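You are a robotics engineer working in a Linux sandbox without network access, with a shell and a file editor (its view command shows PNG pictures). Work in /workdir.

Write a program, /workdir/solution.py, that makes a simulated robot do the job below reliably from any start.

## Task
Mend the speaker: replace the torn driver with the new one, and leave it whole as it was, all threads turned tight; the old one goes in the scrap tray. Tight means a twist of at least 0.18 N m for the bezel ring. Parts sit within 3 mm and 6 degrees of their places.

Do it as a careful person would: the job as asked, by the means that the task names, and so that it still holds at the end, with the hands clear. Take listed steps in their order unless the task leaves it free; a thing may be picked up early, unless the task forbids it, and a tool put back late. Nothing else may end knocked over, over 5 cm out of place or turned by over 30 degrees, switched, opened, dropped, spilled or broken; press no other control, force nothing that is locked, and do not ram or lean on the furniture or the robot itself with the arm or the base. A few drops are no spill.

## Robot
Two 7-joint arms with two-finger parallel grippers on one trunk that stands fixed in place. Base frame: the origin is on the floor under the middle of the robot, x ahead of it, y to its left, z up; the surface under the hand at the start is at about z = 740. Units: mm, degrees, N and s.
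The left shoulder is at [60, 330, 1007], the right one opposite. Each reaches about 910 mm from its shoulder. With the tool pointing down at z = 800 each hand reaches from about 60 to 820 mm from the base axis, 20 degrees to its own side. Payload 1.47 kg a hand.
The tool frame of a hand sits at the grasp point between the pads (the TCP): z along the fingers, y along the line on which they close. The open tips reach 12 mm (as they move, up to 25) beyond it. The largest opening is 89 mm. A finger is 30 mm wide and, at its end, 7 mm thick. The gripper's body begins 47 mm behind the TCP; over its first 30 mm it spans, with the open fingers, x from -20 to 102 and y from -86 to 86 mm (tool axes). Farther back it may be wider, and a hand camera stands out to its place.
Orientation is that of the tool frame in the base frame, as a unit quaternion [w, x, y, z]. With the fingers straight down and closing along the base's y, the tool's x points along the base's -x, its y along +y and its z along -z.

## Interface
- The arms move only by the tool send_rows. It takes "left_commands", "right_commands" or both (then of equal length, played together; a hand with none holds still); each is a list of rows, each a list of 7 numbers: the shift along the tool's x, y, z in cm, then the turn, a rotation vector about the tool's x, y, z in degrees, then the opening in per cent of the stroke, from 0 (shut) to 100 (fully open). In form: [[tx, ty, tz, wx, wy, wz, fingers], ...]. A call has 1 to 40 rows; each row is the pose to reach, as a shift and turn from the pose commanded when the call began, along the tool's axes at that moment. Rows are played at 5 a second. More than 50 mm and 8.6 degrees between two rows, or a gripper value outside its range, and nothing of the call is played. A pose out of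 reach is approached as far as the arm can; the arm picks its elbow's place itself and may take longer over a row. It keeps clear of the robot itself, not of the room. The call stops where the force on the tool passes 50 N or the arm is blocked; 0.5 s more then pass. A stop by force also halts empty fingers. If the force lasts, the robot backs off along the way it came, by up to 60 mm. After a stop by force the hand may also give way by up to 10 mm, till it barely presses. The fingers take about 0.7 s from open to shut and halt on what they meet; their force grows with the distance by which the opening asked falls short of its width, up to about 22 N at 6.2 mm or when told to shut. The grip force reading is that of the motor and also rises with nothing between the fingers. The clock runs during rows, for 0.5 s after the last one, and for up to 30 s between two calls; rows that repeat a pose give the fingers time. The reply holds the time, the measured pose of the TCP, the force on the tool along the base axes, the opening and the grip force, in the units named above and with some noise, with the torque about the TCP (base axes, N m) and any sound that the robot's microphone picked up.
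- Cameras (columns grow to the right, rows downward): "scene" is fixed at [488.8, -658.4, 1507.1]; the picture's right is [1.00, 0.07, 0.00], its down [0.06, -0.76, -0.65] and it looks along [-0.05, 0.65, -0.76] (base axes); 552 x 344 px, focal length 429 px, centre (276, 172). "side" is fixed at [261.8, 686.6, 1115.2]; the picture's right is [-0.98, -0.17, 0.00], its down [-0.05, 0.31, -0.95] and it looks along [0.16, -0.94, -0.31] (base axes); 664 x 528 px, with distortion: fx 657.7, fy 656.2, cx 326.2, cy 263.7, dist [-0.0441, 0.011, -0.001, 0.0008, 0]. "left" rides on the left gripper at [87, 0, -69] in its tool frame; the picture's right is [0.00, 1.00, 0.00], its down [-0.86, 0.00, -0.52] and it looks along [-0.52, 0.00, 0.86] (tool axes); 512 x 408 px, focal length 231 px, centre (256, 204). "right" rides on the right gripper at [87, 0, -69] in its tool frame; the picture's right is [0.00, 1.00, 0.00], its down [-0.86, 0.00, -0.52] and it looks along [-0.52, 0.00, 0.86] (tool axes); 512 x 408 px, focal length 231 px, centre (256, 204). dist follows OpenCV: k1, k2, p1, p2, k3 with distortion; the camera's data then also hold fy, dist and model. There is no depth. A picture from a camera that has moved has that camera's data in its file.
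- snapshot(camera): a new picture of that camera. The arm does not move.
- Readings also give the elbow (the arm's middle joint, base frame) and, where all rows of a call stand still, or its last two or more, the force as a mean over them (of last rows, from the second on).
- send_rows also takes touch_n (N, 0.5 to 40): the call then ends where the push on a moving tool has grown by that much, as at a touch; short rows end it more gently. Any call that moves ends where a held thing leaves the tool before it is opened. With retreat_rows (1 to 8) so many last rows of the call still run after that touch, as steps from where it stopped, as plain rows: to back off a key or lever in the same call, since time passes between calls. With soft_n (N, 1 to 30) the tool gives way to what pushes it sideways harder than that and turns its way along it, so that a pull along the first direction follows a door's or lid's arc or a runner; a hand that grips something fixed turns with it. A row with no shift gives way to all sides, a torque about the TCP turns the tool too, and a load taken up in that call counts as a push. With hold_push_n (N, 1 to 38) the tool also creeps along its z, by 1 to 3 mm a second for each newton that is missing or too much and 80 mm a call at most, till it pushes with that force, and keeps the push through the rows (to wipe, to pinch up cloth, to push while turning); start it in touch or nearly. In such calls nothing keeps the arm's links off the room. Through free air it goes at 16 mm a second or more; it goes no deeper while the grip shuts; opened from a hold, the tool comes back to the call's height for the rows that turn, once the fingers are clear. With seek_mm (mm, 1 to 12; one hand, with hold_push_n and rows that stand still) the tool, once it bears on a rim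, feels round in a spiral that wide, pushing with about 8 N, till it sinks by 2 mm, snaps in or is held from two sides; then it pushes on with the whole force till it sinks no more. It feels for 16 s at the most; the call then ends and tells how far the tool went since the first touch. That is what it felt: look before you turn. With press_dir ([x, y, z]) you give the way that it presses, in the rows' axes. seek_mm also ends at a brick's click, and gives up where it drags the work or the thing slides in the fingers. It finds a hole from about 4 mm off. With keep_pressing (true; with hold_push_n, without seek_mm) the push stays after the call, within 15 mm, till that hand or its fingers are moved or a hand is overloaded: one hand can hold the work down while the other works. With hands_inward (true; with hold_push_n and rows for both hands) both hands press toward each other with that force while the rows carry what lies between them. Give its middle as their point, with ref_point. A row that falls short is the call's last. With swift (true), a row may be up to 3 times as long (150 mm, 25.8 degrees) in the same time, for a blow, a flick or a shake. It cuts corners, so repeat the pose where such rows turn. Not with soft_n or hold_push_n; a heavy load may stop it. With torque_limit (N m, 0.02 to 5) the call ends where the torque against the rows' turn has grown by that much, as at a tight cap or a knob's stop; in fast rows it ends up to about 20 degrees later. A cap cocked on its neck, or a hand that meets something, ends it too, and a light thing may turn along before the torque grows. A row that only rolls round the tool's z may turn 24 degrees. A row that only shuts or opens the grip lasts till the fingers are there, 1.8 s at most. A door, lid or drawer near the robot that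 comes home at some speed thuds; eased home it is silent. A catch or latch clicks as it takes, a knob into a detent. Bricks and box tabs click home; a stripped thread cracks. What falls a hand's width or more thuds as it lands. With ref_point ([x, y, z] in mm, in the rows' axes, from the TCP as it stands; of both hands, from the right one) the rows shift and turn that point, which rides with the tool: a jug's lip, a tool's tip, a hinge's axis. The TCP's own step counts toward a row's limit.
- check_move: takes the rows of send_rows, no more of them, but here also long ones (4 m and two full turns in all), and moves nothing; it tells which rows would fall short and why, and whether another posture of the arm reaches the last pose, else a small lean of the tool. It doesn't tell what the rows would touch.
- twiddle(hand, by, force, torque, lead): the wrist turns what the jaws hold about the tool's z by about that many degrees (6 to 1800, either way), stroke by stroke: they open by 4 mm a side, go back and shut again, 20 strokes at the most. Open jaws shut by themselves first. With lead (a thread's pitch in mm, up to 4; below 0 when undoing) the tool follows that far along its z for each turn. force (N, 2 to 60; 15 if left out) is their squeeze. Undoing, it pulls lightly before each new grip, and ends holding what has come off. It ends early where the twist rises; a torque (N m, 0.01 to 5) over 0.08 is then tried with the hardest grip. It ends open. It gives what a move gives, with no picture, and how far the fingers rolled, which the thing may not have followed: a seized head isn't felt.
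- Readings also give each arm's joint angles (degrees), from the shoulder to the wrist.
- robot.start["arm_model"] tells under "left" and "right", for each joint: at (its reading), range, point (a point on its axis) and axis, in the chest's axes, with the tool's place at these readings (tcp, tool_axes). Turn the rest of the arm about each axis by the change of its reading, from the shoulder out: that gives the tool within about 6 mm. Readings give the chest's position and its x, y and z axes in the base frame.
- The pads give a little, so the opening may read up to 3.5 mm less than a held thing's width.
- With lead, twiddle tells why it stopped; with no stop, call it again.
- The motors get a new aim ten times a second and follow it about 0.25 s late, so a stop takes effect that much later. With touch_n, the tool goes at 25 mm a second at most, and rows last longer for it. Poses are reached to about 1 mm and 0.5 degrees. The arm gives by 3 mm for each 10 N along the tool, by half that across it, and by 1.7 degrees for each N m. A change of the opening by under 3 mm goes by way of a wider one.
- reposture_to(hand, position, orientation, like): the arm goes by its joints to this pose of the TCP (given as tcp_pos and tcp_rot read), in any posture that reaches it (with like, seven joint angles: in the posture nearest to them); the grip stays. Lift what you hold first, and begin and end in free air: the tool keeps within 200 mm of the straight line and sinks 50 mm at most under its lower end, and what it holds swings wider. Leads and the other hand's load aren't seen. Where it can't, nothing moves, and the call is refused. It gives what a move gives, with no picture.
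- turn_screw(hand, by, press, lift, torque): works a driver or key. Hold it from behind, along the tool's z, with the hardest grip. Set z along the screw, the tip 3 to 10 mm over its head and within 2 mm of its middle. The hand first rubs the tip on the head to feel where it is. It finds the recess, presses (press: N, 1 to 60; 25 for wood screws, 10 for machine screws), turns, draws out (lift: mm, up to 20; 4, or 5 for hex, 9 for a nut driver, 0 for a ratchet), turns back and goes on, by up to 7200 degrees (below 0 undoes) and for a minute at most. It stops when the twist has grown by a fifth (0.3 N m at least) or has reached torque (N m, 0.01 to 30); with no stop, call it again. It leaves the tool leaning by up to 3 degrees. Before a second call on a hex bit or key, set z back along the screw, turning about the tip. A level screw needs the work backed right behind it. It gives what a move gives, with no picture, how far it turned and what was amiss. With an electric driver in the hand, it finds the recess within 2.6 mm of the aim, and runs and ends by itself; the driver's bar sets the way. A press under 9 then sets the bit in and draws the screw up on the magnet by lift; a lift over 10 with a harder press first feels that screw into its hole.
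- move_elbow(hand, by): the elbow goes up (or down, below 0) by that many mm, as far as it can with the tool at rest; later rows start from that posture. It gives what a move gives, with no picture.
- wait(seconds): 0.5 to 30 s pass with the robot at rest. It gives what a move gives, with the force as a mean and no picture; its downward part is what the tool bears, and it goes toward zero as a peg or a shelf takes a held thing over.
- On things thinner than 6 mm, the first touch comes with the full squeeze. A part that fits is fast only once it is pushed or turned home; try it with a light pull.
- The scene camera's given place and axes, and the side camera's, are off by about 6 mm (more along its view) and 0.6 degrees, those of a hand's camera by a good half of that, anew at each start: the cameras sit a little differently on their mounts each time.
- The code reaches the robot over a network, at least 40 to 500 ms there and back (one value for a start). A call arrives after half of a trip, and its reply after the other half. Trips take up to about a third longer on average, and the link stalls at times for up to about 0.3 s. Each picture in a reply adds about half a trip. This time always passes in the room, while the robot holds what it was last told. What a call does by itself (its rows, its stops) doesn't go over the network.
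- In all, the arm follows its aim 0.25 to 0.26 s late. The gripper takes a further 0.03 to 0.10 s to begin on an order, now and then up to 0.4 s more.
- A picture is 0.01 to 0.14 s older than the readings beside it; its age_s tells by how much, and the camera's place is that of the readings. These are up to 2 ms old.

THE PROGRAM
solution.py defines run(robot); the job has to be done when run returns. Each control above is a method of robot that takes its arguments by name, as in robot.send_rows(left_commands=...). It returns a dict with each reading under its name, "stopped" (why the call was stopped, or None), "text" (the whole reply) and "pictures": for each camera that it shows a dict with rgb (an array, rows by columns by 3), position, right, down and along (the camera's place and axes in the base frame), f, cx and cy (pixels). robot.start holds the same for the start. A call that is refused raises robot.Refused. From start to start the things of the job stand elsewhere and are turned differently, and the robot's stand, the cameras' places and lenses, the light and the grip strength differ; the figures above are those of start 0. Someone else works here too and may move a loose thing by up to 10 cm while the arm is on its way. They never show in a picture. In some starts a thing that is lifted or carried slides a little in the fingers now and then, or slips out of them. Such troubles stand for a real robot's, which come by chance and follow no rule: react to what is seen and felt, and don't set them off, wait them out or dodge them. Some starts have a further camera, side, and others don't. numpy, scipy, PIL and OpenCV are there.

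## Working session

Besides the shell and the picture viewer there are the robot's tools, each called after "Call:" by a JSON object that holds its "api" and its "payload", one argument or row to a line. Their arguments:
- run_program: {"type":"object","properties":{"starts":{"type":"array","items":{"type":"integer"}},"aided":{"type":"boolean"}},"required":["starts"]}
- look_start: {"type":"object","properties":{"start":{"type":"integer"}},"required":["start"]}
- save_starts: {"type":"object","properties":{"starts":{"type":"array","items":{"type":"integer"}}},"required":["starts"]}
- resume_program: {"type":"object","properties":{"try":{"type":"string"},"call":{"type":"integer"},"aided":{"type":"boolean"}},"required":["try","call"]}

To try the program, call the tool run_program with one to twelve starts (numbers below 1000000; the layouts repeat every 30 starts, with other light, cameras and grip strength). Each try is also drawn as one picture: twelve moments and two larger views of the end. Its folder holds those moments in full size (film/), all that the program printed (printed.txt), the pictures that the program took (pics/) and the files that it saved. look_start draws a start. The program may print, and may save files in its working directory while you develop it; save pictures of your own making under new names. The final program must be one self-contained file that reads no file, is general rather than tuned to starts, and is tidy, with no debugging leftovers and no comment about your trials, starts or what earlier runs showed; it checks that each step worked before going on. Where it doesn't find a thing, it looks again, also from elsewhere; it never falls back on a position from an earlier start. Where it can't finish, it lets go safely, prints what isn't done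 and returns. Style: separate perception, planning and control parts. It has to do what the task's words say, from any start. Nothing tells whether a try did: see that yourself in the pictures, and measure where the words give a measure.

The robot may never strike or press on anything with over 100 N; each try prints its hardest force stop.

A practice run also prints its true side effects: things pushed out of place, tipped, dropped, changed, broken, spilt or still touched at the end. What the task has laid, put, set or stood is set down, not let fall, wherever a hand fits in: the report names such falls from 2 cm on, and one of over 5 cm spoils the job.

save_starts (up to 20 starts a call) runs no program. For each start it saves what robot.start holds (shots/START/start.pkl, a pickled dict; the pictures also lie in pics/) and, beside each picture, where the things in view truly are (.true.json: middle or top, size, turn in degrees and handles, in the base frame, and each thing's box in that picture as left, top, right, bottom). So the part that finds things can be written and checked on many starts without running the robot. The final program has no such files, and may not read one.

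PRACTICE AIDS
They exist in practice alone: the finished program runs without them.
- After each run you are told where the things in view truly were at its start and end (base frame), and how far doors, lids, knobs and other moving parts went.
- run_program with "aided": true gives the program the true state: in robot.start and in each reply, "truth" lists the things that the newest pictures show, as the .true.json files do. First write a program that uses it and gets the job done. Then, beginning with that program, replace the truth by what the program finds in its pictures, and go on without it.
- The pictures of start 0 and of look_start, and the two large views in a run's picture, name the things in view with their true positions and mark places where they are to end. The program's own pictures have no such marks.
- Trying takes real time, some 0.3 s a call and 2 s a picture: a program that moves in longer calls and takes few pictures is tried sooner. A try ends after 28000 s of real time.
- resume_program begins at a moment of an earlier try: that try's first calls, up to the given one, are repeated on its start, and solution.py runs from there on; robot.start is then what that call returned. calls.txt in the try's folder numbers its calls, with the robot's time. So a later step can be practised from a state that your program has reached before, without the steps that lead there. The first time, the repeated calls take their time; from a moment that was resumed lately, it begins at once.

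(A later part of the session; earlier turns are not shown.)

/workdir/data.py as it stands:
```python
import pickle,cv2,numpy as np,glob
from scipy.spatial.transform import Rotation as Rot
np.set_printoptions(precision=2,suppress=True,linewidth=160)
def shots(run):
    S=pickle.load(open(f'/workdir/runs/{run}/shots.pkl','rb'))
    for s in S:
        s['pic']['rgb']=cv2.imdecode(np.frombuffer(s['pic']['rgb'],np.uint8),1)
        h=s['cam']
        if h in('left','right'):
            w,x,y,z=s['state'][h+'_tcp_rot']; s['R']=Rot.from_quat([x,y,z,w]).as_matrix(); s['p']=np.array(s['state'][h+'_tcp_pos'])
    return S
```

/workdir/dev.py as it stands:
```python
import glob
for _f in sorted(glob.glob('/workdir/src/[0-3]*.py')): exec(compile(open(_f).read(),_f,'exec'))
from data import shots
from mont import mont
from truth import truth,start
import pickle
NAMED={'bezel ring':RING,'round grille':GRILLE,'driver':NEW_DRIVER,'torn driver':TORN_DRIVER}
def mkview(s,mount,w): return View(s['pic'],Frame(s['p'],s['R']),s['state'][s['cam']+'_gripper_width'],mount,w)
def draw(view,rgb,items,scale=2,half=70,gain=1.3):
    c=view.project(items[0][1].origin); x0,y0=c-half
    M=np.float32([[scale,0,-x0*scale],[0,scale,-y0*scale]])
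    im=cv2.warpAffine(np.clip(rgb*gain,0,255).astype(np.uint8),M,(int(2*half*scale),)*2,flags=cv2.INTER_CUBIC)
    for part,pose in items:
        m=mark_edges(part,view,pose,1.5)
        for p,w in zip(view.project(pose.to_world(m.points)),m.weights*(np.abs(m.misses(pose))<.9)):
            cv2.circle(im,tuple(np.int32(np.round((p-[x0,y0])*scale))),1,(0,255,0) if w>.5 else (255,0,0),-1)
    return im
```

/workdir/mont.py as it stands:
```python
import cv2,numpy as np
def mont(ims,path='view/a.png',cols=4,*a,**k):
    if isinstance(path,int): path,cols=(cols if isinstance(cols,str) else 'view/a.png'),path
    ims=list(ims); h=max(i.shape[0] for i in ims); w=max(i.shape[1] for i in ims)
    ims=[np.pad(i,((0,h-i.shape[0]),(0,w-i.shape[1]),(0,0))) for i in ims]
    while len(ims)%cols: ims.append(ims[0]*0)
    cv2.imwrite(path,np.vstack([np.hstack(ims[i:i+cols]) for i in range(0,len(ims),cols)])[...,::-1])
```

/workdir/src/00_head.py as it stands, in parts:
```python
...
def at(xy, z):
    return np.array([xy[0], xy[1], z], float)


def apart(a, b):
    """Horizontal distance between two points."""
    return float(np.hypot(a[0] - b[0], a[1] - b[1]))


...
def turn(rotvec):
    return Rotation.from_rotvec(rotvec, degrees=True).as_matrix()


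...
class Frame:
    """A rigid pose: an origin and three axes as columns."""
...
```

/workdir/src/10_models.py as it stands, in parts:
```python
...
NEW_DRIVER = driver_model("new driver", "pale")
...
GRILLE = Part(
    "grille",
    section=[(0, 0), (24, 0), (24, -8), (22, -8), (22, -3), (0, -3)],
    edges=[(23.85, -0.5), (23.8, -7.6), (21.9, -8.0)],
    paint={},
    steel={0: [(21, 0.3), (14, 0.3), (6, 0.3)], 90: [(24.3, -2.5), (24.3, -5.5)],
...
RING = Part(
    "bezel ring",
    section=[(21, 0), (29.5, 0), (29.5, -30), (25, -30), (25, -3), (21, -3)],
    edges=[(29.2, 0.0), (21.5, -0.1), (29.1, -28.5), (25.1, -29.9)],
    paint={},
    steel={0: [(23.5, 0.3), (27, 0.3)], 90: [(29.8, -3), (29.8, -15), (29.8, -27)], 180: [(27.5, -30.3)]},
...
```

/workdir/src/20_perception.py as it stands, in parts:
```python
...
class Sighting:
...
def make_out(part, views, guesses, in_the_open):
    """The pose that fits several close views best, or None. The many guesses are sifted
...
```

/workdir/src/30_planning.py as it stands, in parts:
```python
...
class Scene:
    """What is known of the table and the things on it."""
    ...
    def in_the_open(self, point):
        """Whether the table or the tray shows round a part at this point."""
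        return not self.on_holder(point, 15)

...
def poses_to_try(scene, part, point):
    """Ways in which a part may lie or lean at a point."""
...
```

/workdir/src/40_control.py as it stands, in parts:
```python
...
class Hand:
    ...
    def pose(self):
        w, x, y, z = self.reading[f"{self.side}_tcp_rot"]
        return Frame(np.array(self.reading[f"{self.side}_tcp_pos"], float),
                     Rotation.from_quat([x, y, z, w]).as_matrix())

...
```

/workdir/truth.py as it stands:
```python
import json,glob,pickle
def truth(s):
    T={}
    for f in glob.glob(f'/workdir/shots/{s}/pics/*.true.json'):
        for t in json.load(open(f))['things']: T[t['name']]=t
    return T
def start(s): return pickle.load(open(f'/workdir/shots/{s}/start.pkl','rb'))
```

Call:
{"api": "run_program", "payload": {
  "starts": [61,67,72,73,74,75,76,77,78,79,80,81],
  "aided": true
}}

```text
start 61: the program ran to its end; ended at 583 s after 250 calls; force stops 0; side effects: none; picture: runs/027_start61/film.png
truly, at the start (base frame, mm): driver middle [391.0, -256.0, 754.0], turned -47.0 degrees; round grille middle [460.0, -60.0, 828.0], turned -90.0 degrees; bezel ring middle [460.0, -60.0, 820.0], turned -90.0 degrees; torn driver middle [460.0, -60.0, 810.0], turned -90.0 degrees; can scrap top [347.0, 73.0, 744.0], turned -92.0 degrees; scrap tray middle [347.0, 73.0, 752.0], turned -92.0 degrees; leaflet middle [638.0, -132.0, 873.0], turned -83.0 degrees; spider ring middle [370.0, -600.0, 746.0], turned -90.0 degrees; woofer cone middle [530.0, -650.0, 755.0], turned -90.0 degrees
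truly, at the end (base frame, mm): driver middle [460.0, -60.0, 810.0], turned -47.0 degrees; round grille middle [460.0, -60.0, 828.0], turned -87.0 degrees; bezel ring middle [460.0, -60.0, 820.0], turned -116.0 degrees; torn driver middle [347.0, 73.0, 758.0], turned -89.0 degrees; can scrap top [347.0, 73.0, 744.0], turned -92.0 degrees; spider ring middle [370.0, -600.0, 746.0], turned -90.0 degrees; woofer cone middle [530.0, -650.0, 755.0], turned -90.0 degrees; voice coil middle [360.0, -720.0, 769.0], turned -90.0 degrees
Setback: the grille is not where it was.
The speaker is mended.

start 67: the program ran to its end; ended at 714 s after 330 calls; force stops 0; side effects: none; picture: runs/027_start67/film.png
truly, at the start (base frame, mm): driver middle [492.0, 123.0, 754.0], turned -105.0 degrees; round grille middle [410.0, 90.0, 828.0], turned -90.0 degrees; bezel ring middle [410.0, 90.0, 820.0], turned -90.0 degrees; torn driver middle [410.0, 90.0, 810.0], turned -90.0 degrees; can scrap top [348.0, 299.0, 744.0], turned -90.0 degrees; scrap tray middle [348.0, 299.0, 752.0], turned -90.0 degrees; leaflet middle [696.0, 62.0, 873.0], turned -73.0 degrees
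truly, at the end (base frame, mm): driver middle [410.0, 90.0, 810.0], turned -119.0 degrees; round grille middle [410.0, 90.0, 828.0], turned -90.0 degrees; bezel ring middle [410.0, 90.0, 820.0], turned 69.0 degrees; torn driver middle [348.0, 300.0, 758.0], turned -90.0 degrees; can scrap top [348.0, 299.0, 744.0], turned -90.0 degrees; woofer cone middle [480.0, -500.0, 755.0], turned -90.0 degrees; spider ring middle [320.0, -450.0, 746.0], turned -90.0 degrees; voice coil middle [310.0, -570.0, 769.0], turned -90.0 degrees; scrap tray middle [348.0, 299.0, 752.0], turned -90.0 degrees; woofer frame middle [416.0, -740.0, 782.0], turned -90.0 degrees
Setback: the new driver slipped out of the fingers.
The speaker is mended.

start 72: the program ran to its end; ended at 527 s after 215 calls; force stops 0; side effects: none; picture: runs/027_start72/film.png
truly, at the start (base frame, mm): driver middle [538.0, 100.0, 754.0], turned 57.0 degrees; round grille middle [460.0, 40.0, 828.0], turned -90.0 degrees; bezel ring middle [460.0, 40.0, 820.0], turned -90.0 degrees; torn driver middle [460.0, 40.0, 810.0], turned -90.0 degrees; can scrap top [406.0, 295.0, 744.0], turned -107.0 degrees; scrap tray middle [406.0, 295.0, 752.0], turned -107.0 degrees; leaflet middle [759.0, -9.0, 873.0], turned -104.0 degrees
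truly, at the end (base frame, mm): driver middle [460.0, 40.0, 810.0], turned 56.0 degrees; round grille middle [460.0, 40.0, 828.0], turned -90.0 degrees; bezel ring middle [460.0, 40.0, 820.0], turned -115.0 degrees; torn driver middle [406.0, 294.0, 758.0], turned -90.0 degrees; can scrap top [406.0, 295.0, 744.0], turned -107.0 degrees; spider ring middle [370.0, -500.0, 746.0], turned -90.0 degrees; scrap tray middle [406.0, 295.0, 752.0], turned -107.0 degrees; voice coil middle [360.0, -620.0, 769.0], turned -90.0 degrees; woofer cone middle [530.0, -550.0, 755.0], turned -90.0 degrees
The speaker is mended.

start 73: the program ran to its end; ended at 532 s after 216 calls; force stops 0; side effects: none; picture: runs/027_start73/film.png
truly, at the start (base frame, mm): driver middle [468.0, -70.0, 754.0], turned 149.0 degrees; round grille middle [460.0, 90.0, 828.0], turned -90.0 degrees; bezel ring middle [460.0, 90.0, 820.0], turned -90.0 degrees; torn driver middle [460.0, 90.0, 810.0], turned -90.0 degrees; can scrap top [357.0, 336.0, 744.0], turned -86.0 degrees; scrap tray middle [357.0, 336.0, 752.0], turned -86.0 degrees
truly, at the end (base frame, mm): driver middle [460.0, 90.0, 810.0], turned 149.0 degrees; round grille middle [460.0, 90.0, 828.0], turned -90.0 degrees; bezel ring middle [460.0, 90.0, 820.0], turned 75.0 degrees; torn driver middle [357.0, 337.0, 758.0], turned -90.0 degrees; can scrap top [357.0, 336.0, 744.0], turned -86.0 degrees; spider ring middle [370.0, -450.0, 746.0], turned -90.0 degrees; voice coil middle [360.0, -570.0, 769.0], turned -90.0 degrees; scrap tray middle [357.0, 336.0, 752.0], turned -86.0 degrees; woofer cone middle [530.0, -500.0, 755.0], turned -90.0 degrees; woofer frame middle [467.0, -740.0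, 782.0], turned -90.0 degrees
The speaker is mended.

start 74: the program ran to its end; ended at 778 s after 303 calls; force stops 0; side effects: none; picture: runs/027_start74/film.png
truly, at the start (base frame, mm): driver middle [507.0, -132.0, 754.0], turned -136.0 degrees; round grille middle [410.0, -60.0, 828.0], turned -90.0 degrees; bezel ring middle [410.0, -60.0, 820.0], turned -90.0 degrees; torn driver middle [410.0, -60.0, 810.0], turned -90.0 degrees; can scrap top [330.0, 219.0, 744.0], turned -93.0 degrees; scrap tray middle [330.0, 219.0, 752.0], turned -93.0 degrees; leaflet middle [708.0, 33.0, 873.0], turned -75.0 degrees
truly, at the end (base frame, mm): driver middle [410.0, -59.0, 810.0], turned -162.0 degrees; round grille middle [410.0, -59.0, 828.0], turned -91.0 degrees; bezel ring middle [410.0, -60.0, 820.0], turned -115.0 degrees; torn driver middle [331.0, 219.0, 758.0], turned -90.0 degrees; can scrap top [330.0, 219.0, 744.0], turned -93.0 degrees; spider ring middle [320.0, -600.0, 746.0], turned -90.0 degrees; scrap tray middle [330.0, 219.0, 752.0], turned -93.0 degrees; woofer cone middle [480.0, -650.0, 755.0], turned -90.0 degrees; voice coil middle [310.0, -720.0, 769.0], turned -90.0 degrees
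Setback: the new driver slipped out of the fingers.
Setback: the bezel ring is not where it was.
The speaker is mended.

start 75: the program ran to its end; ended at 527 s after 241 calls; force stops 0; side effects: none; picture: runs/027_start75/film.png
truly, at the start (base frame, mm): driver middle [487.0, -227.0, 754.0], turned -8.0 degrees; round grille middle [460.0, 40.0, 828.0], turned -90.0 degrees; bezel ring middle [460.0, 40.0, 820.0], turned -90.0 degrees; torn driver middle [460.0, 40.0, 810.0], turned -90.0 degrees; can scrap top [513.0, 230.0, 744.0], turned -115.0 degrees; scrap tray middle [513.0, 230.0, 752.0], turned -115.0 degrees; leaflet middle [732.0, -84.0, 873.0], turned -82.0 degrees
truly, at the end (base frame, mm): driver middle [460.0, 40.0, 810.0], turned -9.0 degrees; round grille middle [460.0, 40.0, 828.0], turned -90.0 degrees; bezel ring middle [460.0, 40.0, 820.0], turned -115.0 degrees; torn driver middle [512.0, 229.0, 758.0], turned -90.0 degrees; can scrap top [513.0, 230.0, 744.0], turned -115.0 degrees; spider ring middle [370.0, -500.0, 746.0], turned -90.0 degrees; voice coil middle [360.0, -620.0, 769.0], turned -90.0 degrees; woofer cone middle [530.0, -550.0, 755.0], turned -90.0 degrees; scrap tray middle [513.0, 230.0, 752.0], turned -115.0 degrees
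The speaker is mended.

start 76: the program ran to its end; ended at 510 s after 221 calls; force stops 0; side effects: none; picture: runs/027_start76/film.png
truly, at the start (base frame, mm): driver middle [569.0, -194.0, 754.0], turned 119.0 degrees; round grille middle [510.0, -60.0, 828.0], turned -90.0 degrees; bezel ring middle [510.0, -60.0, 820.0], turned -90.0 degrees; torn driver middle [510.0, -60.0, 810.0], turned -90.0 degrees; can scrap top [438.0, 130.0, 744.0], turned -83.0 degrees; scrap tray middle [438.0, 130.0, 752.0], turned -83.0 degrees; leaflet middle [796.0, 37.0, 873.0], turned -104.0 degrees
truly, at the end (base frame, mm): driver middle [509.0, -60.0, 810.0], turned 118.0 degrees; round grille middle [509.0, -59.0, 828.0], turned -89.0 degrees; bezel ring middle [510.0, -60.0, 820.0], turned -117.0 degrees; torn driver middle [438.0, 130.0, 758.0], turned -90.0 degrees; can scrap top [438.0, 130.0, 744.0], turned -83.0 degrees; spider ring middle [420.0, -600.0, 746.0], turned -90.0 degrees; voice coil middle [410.0, -720.0, 769.0], turned -90.0 degrees; woofer cone middle [580.0, -650.0, 755.0], turned -90.0 degrees
The speaker is mended.

start 77: the program ran to its end; ended at 598 s after 247 calls; force stops 0; side effects: none; picture: runs/027_start77/film.png
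truly, at the start (base frame, mm): driver middle [425.0, -209.0, 754.0], turned -120.0 degrees; round grille middle [410.0, -60.0, 828.0], turned -90.0 degrees; bezel ring middle [410.0, -60.0, 820.0], turned -90.0 degrees; torn driver middle [410.0, -60.0, 810.0], turned -90.0 degrees; can scrap top [352.0, 115.0, 744.0], turned -84.0 degrees; scrap tray middle [352.0, 115.0, 752.0], turned -84.0 degrees; leaflet middle [657.0, 30.0, 873.0], turned -86.0 degrees
truly, at the end (base frame, mm): driver middle [410.0, -59.0, 810.0], turned -119.0 degrees; round grille middle [410.0, -60.0, 828.0], turned -90.0 degrees; bezel ring middle [410.0, -60.0, 820.0], turned -116.0 degrees; torn driver middle [353.0, 115.0, 758.0], turned -90.0 degrees; can scrap top [352.0, 115.0, 744.0], turned -84.0 degrees; spider ring middle [320.0, -600.0, 746.0], turned -90.0 degrees; woofer cone middle [480.0, -650.0, 755.0], turned -90.0 degrees; voice coil middle [310.0, -720.0, 769.0], turned -90.0 degrees
Setback: the bezel ring is not where it was.
The speaker is mended.

start 78: the program ran to its end; ended at 494 s after 213 calls; force stops 0; side effects: none; picture: runs/027_start78/film.png
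truly, at the start (base frame, mm): driver middle [509.0, 74.0, 754.0], turned -40.0 degrees; round grille middle [410.0, 40.0, 828.0], turned -90.0 degrees; bezel ring middle [410.0, 40.0, 820.0], turned -90.0 degrees; torn driver middle [410.0, 40.0, 810.0], turned -90.0 degrees; can scrap top [332.0, 253.0, 744.0], turned -119.0 degrees; scrap tray middle [332.0, 253.0, 752.0], turned -119.0 degrees; leaflet middle [705.0, 105.0, 873.0], turned -101.0 degrees
truly, at the end (base frame, mm): driver middle [410.0, 40.0, 810.0], turned -41.0 degrees; round grille middle [410.0, 40.0, 828.0], turned -90.0 degrees; bezel ring middle [410.0, 40.0, 820.0], turned -115.0 degrees; torn driver middle [333.0, 254.0, 758.0], turned -90.0 degrees; can scrap top [332.0, 253.0, 744.0], turned -119.0 degrees; spider ring middle [320.0, -500.0, 746.0], turned -90.0 degrees; woofer cone middle [480.0, -550.0, 755.0], turned -90.0 degrees; voice coil middle [310.0, -620.0, 769.0], turned -90.0 degrees; scrap tray middle [332.0, 253.0, 752.0], turned -119.0 degrees
The speaker is mended.

start 79: the program ran to its end; ended at 612 s after 251 calls; force stops 0; side effects: none; picture: runs/027_start79/film.png
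truly, at the start (base frame, mm): driver middle [552.0, -84.0, 754.0], turned -56.0 degrees; round grille middle [510.0, 40.0, 828.0], turned -90.0 degrees; bezel ring middle [510.0, 40.0, 820.0], turned -90.0 degrees; torn driver middle [510.0, 40.0, 810.0], turned -90.0 degrees; can scrap top [464.0, 307.0, 744.0], turned -113.0 degrees; scrap tray middle [464.0, 307.0, 752.0], turned -113.0 degrees
truly, at the end (base frame, mm): driver middle [510.0, 40.0, 810.0], turned -57.0 degrees; round grille middle [510.0, 40.0, 828.0], turned -89.0 degrees; bezel ring middle [510.0, 40.0, 820.0], turned -118.0 degrees; torn driver middle [465.0, 306.0, 758.0], turned -90.0 degrees; can scrap top [464.0, 307.0, 744.0], turned -113.0 degrees; spider ring middle [420.0, -500.0, 746.0], turned -90.0 degrees; scrap tray middle [464.0, 307.0, 752.0], turned -113.0 degrees; voice coil middle [410.0, -620.0, 769.0], turned -90.0 degrees; woofer cone middle [580.0, -550.0, 755.0], turned -90.0 degrees
Setback: the bezel ring is not where it was.
The speaker is mended.

start 80: the program ran to its end; ended at 519 s after 219 calls; force stops 0; side effects: none; picture: runs/027_start80/film.png
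truly, at the start (base frame, mm): driver middle [434.0, -192.0, 754.0], turned -161.0 degrees; round grille middle [410.0, -60.0, 828.0], turned -90.0 degrees; bezel ring middle [410.0, -60.0, 820.0], turned -90.0 degrees; torn driver middle [410.0, -60.0, 810.0], turned -90.0 degrees; can scrap top [354.0, 127.0, 744.0], turned -63.0 degrees; scrap tray middle [354.0, 127.0, 752.0], turned -63.0 degrees; leaflet middle [668.0, -129.0, 873.0], turned -96.0 degrees
truly, at the end (base frame, mm): driver middle [410.0, -60.0, 810.0], turned -161.0 degrees; round grille middle [410.0, -60.0, 828.0], turned -90.0 degrees; bezel ring middle [410.0, -60.0, 820.0], turned -116.0 degrees; torn driver middle [356.0, 126.0, 758.0], turned -90.0 degrees; can scrap top [354.0, 127.0, 744.0], turned -63.0 degrees; spider ring middle [320.0, -600.0, 746.0], turned -90.0 degrees; woofer cone middle [480.0, -650.0, 755.0], turned -90.0 degrees; voice coil middle [310.0, -720.0, 769.0], turned -90.0 degrees
The speaker is mended.

start 81: the program ran to its end; ended at 593 s after 273 calls; force stops 0; side effects: none; picture: runs/027_start81/film.png
truly, at the start (base frame, mm): driver middle [421.0, -200.0, 754.0], turned 24.0 degrees; round grille middle [410.0, -60.0, 828.0], turned -90.0 degrees; bezel ring middle [410.0, -60.0, 820.0], turned -90.0 degrees; torn driver middle [410.0, -60.0, 810.0], turned -90.0 degrees; can scrap top [389.0, 150.0, 744.0], turned -58.0 degrees; scrap tray middle [389.0, 150.0, 752.0], turned -58.0 degrees; leaflet middle [653.0, 27.0, 873.0], turned -98.0 degrees
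truly, at the end (base frame, mm): driver middle [410.0, -59.0, 810.0], turned 25.0 degrees; round grille middle [409.0, -59.0, 828.0], turned -89.0 degrees; bezel ring middle [410.0, -60.0, 820.0], turned -117.0 degrees; torn driver middle [388.0, 149.0, 758.0], turned -90.0 degrees; can scrap top [389.0, 150.0, 744.0], turned -58.0 degrees; spider ring middle [320.0, -600.0, 746.0], turned -90.0 degrees; woofer cone middle [480.0, -650.0, 755.0], turned -90.0 degrees; voice coil middle [310.0, -720.0, 769.0], turned -90.0 degrees; scrap tray middle [389.0, 150.0, 752.0], turned -58.0 degrees
Setback: the grille is not where it was.
The speaker is mended.
```

```bash
cd /workdir; for s in 61 74 77 79 81; do echo "== $s"; grep -v CHECK runs/027_start$s/log.txt | grep -B3 -A0 '!! reach_for\|!! let_go' | cut -c1-170; grep -E "identify" runs/027_start$s/log.txt | cut -c1-170; done; echo; grep -E "check_grasp|take " runs/027_start61/log.txt | cut -c1-120 | head -8
```

```text
== 61
[147 333s]     confirm S(F([460.2 -59.1 824.4] t0.1 h157) e0.82 s0.97) new driver mid [460.2 -59.2 810.4] TRUE [460.0, -59.0, 810.0] t0 0.1s
[147 333s] reach_for grille [459.9 -60.  740.6]
[151 338s]     confirm None grille TRUE [423.0, -256.0, 744.0] t0 0.1s
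[151 338s]   !! reach_for Setback('the grille is not where it was')
[173 366s]     identify F([ 398.2 -271.9  748.6] t0.0 h0) grille TRUE [398.0, -272.0, 744.0] t0 5.3s
[244 567s]     identify F([459.9 -60.2 835.6] t0.0 h0) bezel ring TRUE [460.0, -60.0, 820.0] t0 4.6s
== 74
[229 553s]     confirm S(F([409.7 -59.2 832.4] t0.4 h37) e0.85 s0.83) grille mid [409.7 -59.2 828.4] TRUE [410.0, -59.0, 828.0] t0 0.1s
[229 553s] reach_for bezel ring [409.8 -59.7 740.5]
[235 566s]     confirm None bezel ring TRUE [414.0, -271.0, 755.0] t0 0.1s
[235 566s]   !! reach_for Setback('the bezel ring is not where it was')
[157 386s]     identify F([ 576.7 -165.9  740.5] t180.0 h-51) new driver TRUE [577.0, -166.0, 754.0] t180 23.7s
[200 493s]     identify F([410.5 -60.3 824.5] t0.0 h0) new driver TRUE [410.0, -60.0, 810.0] t0 4.4s
[256 598s]     identify F([ 414.  -270.7  770.5] t0.0 h0) bezel ring TRUE [414.0, -271.0, 755.0] t0 5.5s
[295 758s]     identify F([409.5 -59.8 835.5] t0.0 h0) bezel ring TRUE [410.0, -60.0, 820.0] t0 4.7s
== 77
[174 391s]     confirm S(F([410.1 -59.9 832.6] t0.1 h151) e0.84 s0.83) grille mid [410.1 -59.9 828.6] TRUE [410.0, -60.0, 828.0] t0 0.1s
[174 391s] reach_for bezel ring [409.9 -59.7 740.5]
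[178 396s]     confirm None bezel ring TRUE [298.0, -136.0, 755.0] t0 0.1s
[178 396s]   !! reach_for Setback('the bezel ring is not where it was')
[199 424s]     identify F([ 298.3 -135.7  770.5] t0.0 h0) bezel ring TRUE [298.0, -136.0, 755.0] t0 6.6s
[239 578s]     identify F([409.9 -59.2 835.5] t0.0 h0) bezel ring TRUE [410.0, -60.0, 820.0] t0 4.4s
== 79
[180 401s]     confirm S(F([510.1  40.2 832.4] t0.3 h27) e0.90 s0.83) grille mid [510.   40.2 828.4] TRUE [510.0, 40.0, 828.0] t0 0.1s
[180 401s] reach_for bezel ring [510.   40.2 740.8]
[184 406s]     confirm None bezel ring TRUE [410.0, -22.0, 755.0] t0 0.1s
[184 406s]   !! reach_for Setback('the bezel ring is not where it was')
[208 445s]     identify F([409.6 -22.4 770.8] t0.0 h0) bezel ring TRUE [410.0, -22.0, 755.0] t0 6.2s
[243 593s]     identify F([509.6  40.3 835.8] t0.0 h0) bezel ring TRUE [510.0, 40.0, 820.0] t0 4.6s
== 81
[146 319s]     confirm S(F([411.  -59.3 824.5] t0.2 h165) e0.83 s0.98) new driver mid [411.1 -59.3 810.5] TRUE [410.0, -59.0, 810.0] t0 0.1s
[146 319s] reach_for grille [410.  -60.1 740.4]
[150 324s]     confirm None grille TRUE [450.0, -293.0, 744.0] t0 0.1s
[150 324s]   !! reach_for Setback('the grille is not where it was')
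[171 350s]     identify F([ 450.  -294.   748.4] t0.0 h0) grille TRUE [450.0, -293.0, 744.0] t0 5.8s
[265 576s]     identify F([410.3 -60.4 835.4] t0.0 h0) bezel ring TRUE [410.0, -60.0, 820.0] t0 4.4s

[70 218s] take bezel ring
[76 226s]     check_grasp -> True grasp [-0.8 -0.6 -0.6] sw 2.0 w 57.2
[87 243s] take grille
[93 251s]     check_grasp -> True grasp [-0.9 -0.4 16.8] sw 0.3 w 47.9
[108 274s] take torn driver
[115 284s]     check_grasp -> True grasp [ 0.6 -0.5 16.8] sw -0.7 w 48.2
[127 303s] take new driver
[132 312s]     check_grasp -> True grasp [ 0.6 -0.5 16.2] sw 0.1 w 47.4
```

```bash
cd /workdir && for s in 67 74; do echo "== $s"; grep -v "CHECK\|find_in_hand\|find_strays\|make_out" runs/027_start$s/log.txt | grep -B4 -A42 'slipped' | cut -c1-160; done
```

```text
== 67
[133 295s] take new driver
[135 296s]     confirm S(F([491.6 123.4 768. ] t0.2 h-177) e0.96 s0.95) new driver mid [491.7 123.4 754. ] TRUE [491.0, 123.0, 754.0] t0 0.1s
[135 296s] fit new driver
[136 300s]    STOP send_rows stopped in row 9 (left hand): the held thing left the tool; the commanded pose is now the measured one [492.7, 122.8, 859.1]
[136 300s]   !! fit Setback('the new driver slipped out of the fingers')
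[136 300s] recover
[139 307s] search new driver [492.6 123.1 858.9]
[139 307s] inspect new driver [410.   90.  824.6]
[149 316s]     identify None new driver TRUE [469.0, 195.0, 754.0] t180 4.5s
[153 325s] inspect new driver [468.5 192.8 748.6]
[168 342s]     identify None new driver TRUE [469.0, 195.0, 754.0] t180 17.6s
[168 342s] inspect new driver [509.6 481.2 748.6]
[184 378s]     identify None new driver TRUE [469.0, 195.0, 754.0] t180 6.0s
[188 390s] inspect new driver [468.9 195.2 748.6]
[202 405s]     identify F([469.4 194.8 740.6] t180.0 h93) new driver TRUE [469.0, 195.0, 754.0] t180 21.9s
[202 405s] reach_for new driver [410.   90.  740.6]
[207 432s]     confirm S(F([469.  195.5 740.2] t178.8 h109) e0.90 s0.84) new driver mid [469.1 195.2 754.2] TRUE [469.0, 195.0, 754.0] t180 0.1s
[209 436s] take new driver
[211 437s]     confirm S(F([468.6 195.7 740.2] t178.5 h100) e0.74 s0.97) new driver mid [468.7 195.3 754.2] TRUE [469.0, 194.0, 754.0] t180 0.1s
[211 437s] turn_over
[223 464s]     check_grasp -> True grasp [-0.7 -0.5 14.9] sw 0.2 w 47.9
[223 464s] fit new driver
[225 468s]     check_grasp -> True grasp [-0.1  0.1 14.2] sw -0.3 w 47.9
[228 474s]     lower F([409.4  88.7 838.7] t174.3 h67) -> 1.03 tcp [408.6  87.7 839.7] F [-0.9, -0.3, -0.7]
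[229 474s]     check_grasp -> True grasp [-0.7  0.2 14.8] sw -0.1 w 47.9
[229 474s] let_go F([410.   88.9 824.6] t0.0 h0)
[232 478s]     confirm S(F([410.   88.9 825. ] t0.1 h13) e0.83 s0.98) new driver mid [409.9  88.9 811. ] TRUE [410.0, 89.0, 810.0] t0 0.1s
[232 478s] search new driver [410.   90.  740.6]
[232 478s] inspect new driver [410.   90.  824.6]
[244 497s]     identify F([410.3  89.4 824.6] t0.0 h0) new driver TRUE [410.0, 89.0, 810.0] t0 4.3s
[244 497s] reach_for grille [410.   90.  740.6]
[248 507s]     confirm S(F([329.2 -50.4 748.2] t0.4 h117) e0.94 s1.00) grille mid [329.3 -50.4 744.2] TRUE [329.0, -51.0, 744.0] t0 0.1s
[250 510s] take grille
[252 512s]     confirm S(F([329.5 -50.2 748. ] t0.2 h145) e0.90 s0.80) grille mid [329.5 -50.2 744. ] TRUE [329.0, -50.0, 744.0] t0 0.1s
[252 512s] fit grille
[255 518s]     check_grasp -> True grasp [-0.3  0.1 16.4] sw 0.1 w 48.2
[260 525s]     lower F([409.9  89.6 849. ] t179.3 h115) -> -0.10 tcp [410.6  89.9 848.9] F [0.2, -0.9, 0.4]
[261 525s]     check_grasp -> True grasp [ 0.   0.1 16.5] sw 0.0 w 48.2
[261 525s] let_go F([410.5  90.1 832.6] t0.0 h0)
[264 529s]     confirm S(F([410.5  89.7 832.3] t0.3 h46) e0.89 s0.83) grille mid [410.5  89.7 828.3] TRUE [410.0, 90.0, 828.0] t0 0.1s
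[264 529s] square_up
[274 547s]     confirm S(F([410.2  90.4 832.4] t0.2 h52) e0.89 s0.83) grille mid [410.2  90.4 828.4] TRUE [410.0, 90.0, 828.0] t0 0.1s
[274 547s] reach_for bezel ring [410.   90.  740.6]
[278 551s]     confirm S(F([288.7 129.8 769.6] t0.6 h-175) e0.95 s1.00) bezel ring mid [288.9 129.8 754.6] TRUE [289.0, 130.0, 755.0] t0 0.1s
[280 555s] take bezel ring
[282 556s]     confirm S(F([289.1 129.4 769.2] t0.9 h-178) e0.95 s0.83) bezel ring mid [289.3 129.4 754.2] TRUE [288.0, 129.0, 755.0] t0 0.1s
[282 556s] screw_on
== 74
[133 347s] take new driver
[135 349s]     confirm S(F([ 506.5 -132.6  768.5] t0.1 h-120) e0.88 s0.96) new driver mid [ 506.5 -132.6  754.5] TRUE [507.0, -133.0, 754.0] t0 0.1s
[135 349s] fit new driver
[136 354s]    STOP send_rows stopped in row 6 (right hand): the held thing left the tool; the commanded pose is now the measured one [506.7, -132.6, 834.5]
[136 354s]   !! fit Setback('the new driver slipped out of the fingers')
[136 354s] recover
[139 361s] search new driver [ 506.8 -132.7  834.5]
[143 365s] inspect new driver [ 577.  -165.5  748.5]
[157 386s]     identify F([ 576.7 -165.9  740.5] t180.0 h-51) new driver TRUE [577.0, -166.0, 754.0] t180 23.7s
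[157 386s] reach_for new driver [409.8 -59.7 740.5]
[162 418s]     confirm S(F([ 576.6 -165.8  741.5] t179.1 h-14) e0.82 s0.84) new driver mid [ 576.4 -165.8  755.5] TRUE [577.0, -166.0, 754.0] t180 0.1s
[164 423s] take new driver
[166 425s]     confirm S(F([ 576.6 -165.5  741.4] t178.9 h-10) e0.79 s0.99) new driver mid [ 576.3 -165.5  755.4] TRUE [577.0, -165.0, 754.0] t180 0.1s
[166 425s] turn_over
[178 457s]     check_grasp -> True grasp [-1.1  0.4 16.6] sw -0.3 w 47.9
[178 457s] fit new driver
[180 462s]     check_grasp -> True grasp [-0.5  0.4 16.4] sw -1.0 w 47.9
[185 472s]     lower F([409.2 -60.3 840.8] t179.0 h15) -> -0.35 tcp [409.4 -60.8 840.5] F [1.2, -0.5, 0.2]
[186 472s]     check_grasp -> True grasp [-0.9  0.4 16.6] sw -0.7 w 47.9
[186 472s] let_go F([410.5 -60.  824.5] t0.0 h0)
[189 478s]     confirm S(F([410.3 -60.2 824.2] t0.2 h73) e0.89 s0.97) new driver mid [410.3 -60.2 810.2] TRUE [410.0, -60.0, 810.0] t0 0.1s
[189 478s] search new driver [409.8 -59.7 740.5]
[189 478s] inspect new driver [409.8 -59.7 824.5]
[200 493s]     identify F([410.5 -60.3 824.5] t0.0 h0) new driver TRUE [410.0, -60.0, 810.0] t0 4.4s
[200 493s] reach_for grille [409.8 -59.7 740.5]
[204 504s]     confirm S(F([ 289.5 -118.8  748.4] t0.4 h118) e0.97 s1.00) grille mid [ 289.5 -118.9  744.4] TRUE [290.0, -119.0, 744.0] t0 0.1s
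[206 509s] take grille
[208 510s]     confirm S(F([ 289.8 -119.   748.4] t0.3 h112) e0.93 s0.80) grille mid [ 289.8 -119.   744.4] TRUE [290.0, -119.0, 744.0] t0 0.1s
[208 510s] fit grille
[211 518s]     check_grasp -> True grasp [ 0.7  0.5 15.9] sw -0.4 w 47.9
[215 526s]     lower F([410.6 -60.1 848.3] t179.5 h57) -> 0.66 tcp [410.1 -60.6 849. ] F [0.2, -0.2, 0.6]
[216 526s]     check_grasp -> True grasp [ 0.1  0.5 16.6] sw -0.4 w 47.9
[216 526s] let_go F([410.  -60.  832.5] t0.0 h0)
[219 531s]     confirm S(F([410.1 -60.5 832.4] t0.3 h33) e0.88 s0.83) grille mid [410.1 -60.5 828.4] TRUE [410.0, -61.0, 828.0] t0 0.1s
[219 531s] square_up
[229 553s]     confirm S(F([409.7 -59.2 832.4] t0.4 h37) e0.85 s0.83) grille mid [409.7 -59.2 828.4] TRUE [410.0, -59.0, 828.0] t0 0.1s
[229 553s] reach_for bezel ring [409.8 -59.7 740.5]
[235 566s]     confirm None bezel ring TRUE [414.0, -271.0, 755.0] t0 0.1s
[235 566s]   !! reach_for Setback('the bezel ring is not where it was')
[235 566s] recover
[238 573s] search bezel ring [ 348.9 -219.2  770.2]
[242 577s] inspect bezel ring [ 425.9 -274.6  748.5]
[256 598s]     identify F([ 414.  -270.7  770.5] t0.0 h0) bezel ring TRUE [414.0, -271.0, 755.0] t0 5.5s
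[256 598s] reach_for bezel ring [409.8 -59.7 740.5]
[261 612s]     confirm S(F([ 414.  -270.5  770.3] t0.1 h175) e0.90 s1.00) bezel ring mid [ 414.1 -270.5  755.3] TRUE [414.0, -271.0, 755.0] t0 0.1s
[263 617s] take bezel ring
[265 618s]     confirm S(F([ 414.6 -270.1  770. ] t0.3 h163) e0.82 s0.83) bezel ring mid [ 414.7 -270.1  755. ] TRUE [415.0, -270.0, 755.0] t0 0.1s
```

```bash
cd /workdir && grep -v "CHECK" runs/027_start67/log.txt | awk -F'[][ ]' '$2>=149 && $2<=202' | cut -c1-220; python3 - <<'E'
from dev import *
S=shots('027_start67'); ns=[s for s in S if 153<s['n']<=168 or 188<s['n']<=202]
print([(s['n'],s['cam']) for s in ns]); mont([s['pic']['rgb'] for s in ns],cols=3)
E
```

```text
[149 316s]     make_out None new driver TRUE [469.0, 195.0, 754.0] t180 4.5s
[149 316s]     identify None new driver TRUE [469.0, 195.0, 754.0] t180 4.5s
[153 325s]     find_strays [[468.5 192.8 748.6] [509.6 481.2 748.6]]  0.1s
[153 325s] inspect new driver [468.5 192.8 748.6]
[168 342s]     find_strays [[469.  194.2 748.6] [180.  362.9 748.6]]  0.4s
[168 342s]     make_out S(F([469.5 195.5 741.4] t176.9 h78) e0.84 s0.78) new driver mid [469.3 194.7 755.3] TRUE [469.0, 195.0, 754.0] t180 5.7s
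[168 342s]     make_out None bezel ring TRUE [289.0, 130.0, 755.0] t0 5.8s
[168 342s]     make_out S(F([469.2 194.6 749.9] t1.6 h-154) e0.84 s0.89) grille mid [469.3 194.6 745.9] TRUE [329.0, -51.0, 744.0] t0 5.6s
[168 342s]     identify None new driver TRUE [469.0, 195.0, 754.0] t180 17.6s
[168 342s] inspect new driver [509.6 481.2 748.6]
[184 378s]     find_strays [[538.3 548.8 748.6] [475.3 556.6 748.6]]  0.4s
[184 378s]     make_out None new driver TRUE [469.0, 195.0, 754.0] t180 5.7s
[184 378s]     identify None new driver TRUE [469.0, 195.0, 754.0] t180 6.0s
[188 390s]     find_strays [[468.9 195.2 748.6] [493.1 470.9 748.6]]  0.1s
[188 390s] inspect new driver [468.9 195.2 748.6]
[202 405s]     find_strays [[469.1 194.3 748.6] [183.1 366.9 748.6]]  0.4s
[202 405s]     make_out S(F([469.4 195.6 741.2] t176.9 h93) e0.82 s0.78) new driver mid [469.4 194.8 755.2] TRUE [469.0, 195.0, 754.0] t180 5.2s
[202 405s]     make_out None bezel ring TRUE [289.0, 130.0, 755.0] t0 5.3s
[202 405s]     make_out S(F([469.3 194.8 749.7] t1.9 h-128) e0.80 s0.89) grille mid [469.4 194.9 745.7] TRUE [329.0, -51.0, 744.0] t0 4.9s
[202 405s]     make_out S(F([469.4 195.6 741.2] t176.9 h93) e0.82 s0.78) torn driver mid [469.4 194.8 755.2] TRUE [348.0, 300.0, 758.0] t0 5.9s
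[202 405s]     identify F([469.4 194.8 740.6] t180.0 h93) new driver TRUE [469.0, 195.0, 754.0] t180 21.9s
[202 405s] reach_for new driver [410.   90.  740.6]
[(157, 'left'), (162, 'left'), (168, 'left'), (192, 'left'), (197, 'left'), (202, 'left')]
```

View /workdir/view/a.png

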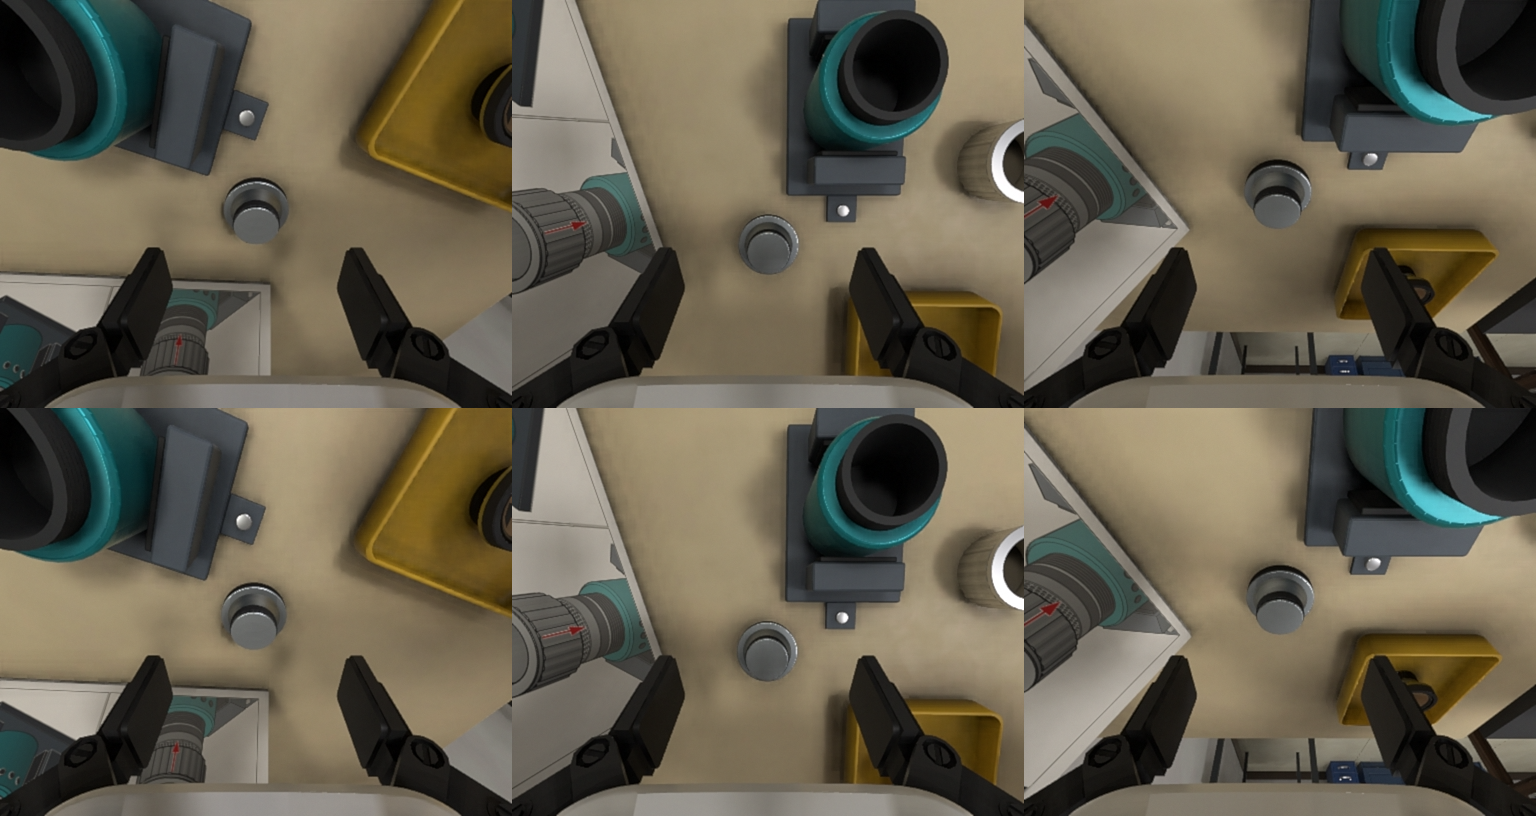

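```bash
cd /workdir && cat > b1.py <<'E'
"""collect off-speaker inspections with truth"""
from dev import *
import os,re
out=[]
for r in sorted(glob.glob('runs/01[4-9]_*')+glob.glob('runs/02[0-7]_*')):
    if not os.path.exists(r+'/shots.pkl'): continue
    S=pickle.load(open(r+'/shots.pkl','rb')); G=[]; cur=[]
    spk=None
    for s in S:
        if spk is None and 'bezel ring' in s['truth']: spk=np.array(s['truth']['bezel ring']['centre'])
        if s['tag'].startswith('inspect') and 'mount' in s and (not cur or (cur[-1]['cam']==s['cam'] and len(cur)<3)): cur.append(s)
        else:
            if len(cur)==3: G.append(cur)
            cur=[s] if s['tag'].startswith('inspect') and 'mount' in s else []
    if len(cur)==3: G.append(cur)
    for g in G:
        h=g[0]['cam']; p=np.array(g[0]['state'][h+'_tcp_pos'])
        for name,t in g[0]['truth'].items():
            if name in NAMED and apart(t['centre'],p)<45 and t['centre'][2]<790 and apart(t['centre'],spk)>40:
                out.append(dict(run=r[5:],shots=g,name=name,t=t,spk=spk)); print(r[5:],g[0]['n'],name,t['centre'],t['tilt'])
pickle.dump(out,open('insp.pkl','wb')); print(len(out))
E
python3 b1.py | awk '{print $1,$2,$3,$4,$NF}' | tr '\n' ';'
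```

```text
014_start13 128 round grille 180;014_start13 204 bezel ring 180;015_start14 103 round grille 0;015_start14 150 round grille 180;015_start14 429 round grille 0;015_start15 100 round grille 0;015_start15 182 round grille 180;015_start15 198 round grille 180;015_start15 245 round grille 0;015_start15 334 round grille 180;015_start15 435 driver [361.0, 180;015_start16 96 round grille 0;015_start17 103 round grille 0;015_start17 314 driver [410.0, 180;015_start17 351 driver [410.0, 180;015_start18 103 round grille 0;015_start18 168 round grille 180;015_start18 184 round grille 180;015_start18 229 round grille 0;017_start15 144 driver [467.0, 0;017_start15 144 round grille 0;017_start15 189 round grille 0;017_start18 160 round grille 0;017_start19 187 bezel ring 0;018_start20 101 round grille 180;018_start20 363 bezel ring 90;018_start20 519 bezel ring 90;018_start21 100 round grille 0;018_start21 152 driver [432.0, 0;018_start21 435 round grille 57;018_start21 435 bezel ring 0;018_start22 112 bezel ring 180;018_start22 169 round grille 0;018_start22 205 round grille 0;018_start22 238 round grille 0;018_start22 275 round grille 0;018_start22 308 round grille 0;018_start23 125 driver [361.0, 0;018_start23 159 driver [361.0, 0;018_start23 222 driver [361.0, 0;018_start24 192 round grille 180;018_start24 253 round grille 0;018_start25 141 torn driver 67;018_start25 198 torn driver 0;018_start25 239 torn driver 0;019_start1 140 driver [410.0, 0;019_start22 83 bezel ring 180;019_start26 84 bezel ring 180;019_start26 208 round grille 180;019_start27 102 round grille 0;019_start27 186 round grille 5;019_start3 86 bezel ring 180;022_start25 224 driver [528.0, 0;022_start4 96 round grille 180;022_start4 96 bezel ring 180;022_start6 261 round grille 0;022_start6 329 bezel ring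 180;023_start30 133 driver [502.0, 0;023_start33 194 bezel ring 0;024_start36 203 round grille 0;024_start36 258 bezel ring 0;024_start44 198 round grille 0;024_start44 253 round grille 0;024_start44 311 bezel ring 0;024_start47 202 round grille 0;024_start50 200 round grille 0;024_start50 256 bezel ring 0;024_start54 207 round grille 0;024_start54 264 bezel ring 0;024_start55 75 driver [506.0, 0;024_start55 225 round grille 0;024_start55 280 bezel ring 0;024_start59 204 round grille 0;024_start59 261 bezel ring 0;025_start42 152 driver [504.0, 180;025_start42 184 driver [505.0, 180;025_start58 156 round grille 0;027_start61 162 round grille 0;027_start67 157 driver [469.0, 180;027_start67 192 driver [469.0, 180;027_start74 147 driver [577.0, 180;027_start74 246 bezel ring 0;027_start77 189 bezel ring 0;027_start79 198 bezel ring 0;027_start81 161 round grille 0;85    85;
```

```bash
cd /workdir && cat > b2.py <<'E'
from dev import *
import sys
I=pickle.load(open('insp.pkl','rb')); k=int(sys.argv[1]); out={}
def views_of(e):
    V=[]
    for s in e['shots']:
        s=dict(s); s['pic']=dict(s['pic']); s['pic']['rgb']=cv2.imdecode(np.frombuffer(s['pic']['rgb'],np.uint8),1); h=s['cam']
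        w,x,y,z=s['state'][h+'_tcp_rot']; s['R']=Rotation.from_quat([x,y,z,w]).as_matrix(); s['p']=np.array(s['state'][h+'_tcp_pos']); V.append(mkview(s,s['mount'],s['w']))
    return V
if __name__=='__main__':
  Sighting.sure=property(lambda s:True)
  for i,e in list(enumerate(I))[k::2]:
    V=views_of(e); sc=Scene(740.5,Frame(at(e['spk'],740.5),turn([0,0,90]))); pt=at(e['t']['centre'],748)
    out[i]={p.name:make_out(p,V,poses_to_try(sc,p,pt),sc.in_the_open(pt)) for p in (RING,GRILLE,NEW_DRIVER)}
    out[i]={n:(s.pose.origin,s.pose.axes,s.edges,s.shades) for n,s in out[i].items()}
  pickle.dump(out,open(f'insp{k}.pkl','wb'))
E
export OMP_NUM_THREADS=1 OPENBLAS_NUM_THREADS=1; (timeout 560 python3 b2.py 0 & timeout 560 python3 b2.py 1; wait); ls -la insp*.pkl
```

```text
-rw-r--r-- 1 agent agent 60270836 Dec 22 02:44 insp.pkl
```

```bash
cd /workdir && export OMP_NUM_THREADS=1 OPENBLAS_NUM_THREADS=1; (python3 b2.py 0 & python3 b2.py 1; wait); ls -la insp*.pkl
```

```text
Still running in the background as job /tmp/bash_jobs.1000/605ccef854a0 (pid 8539).
```

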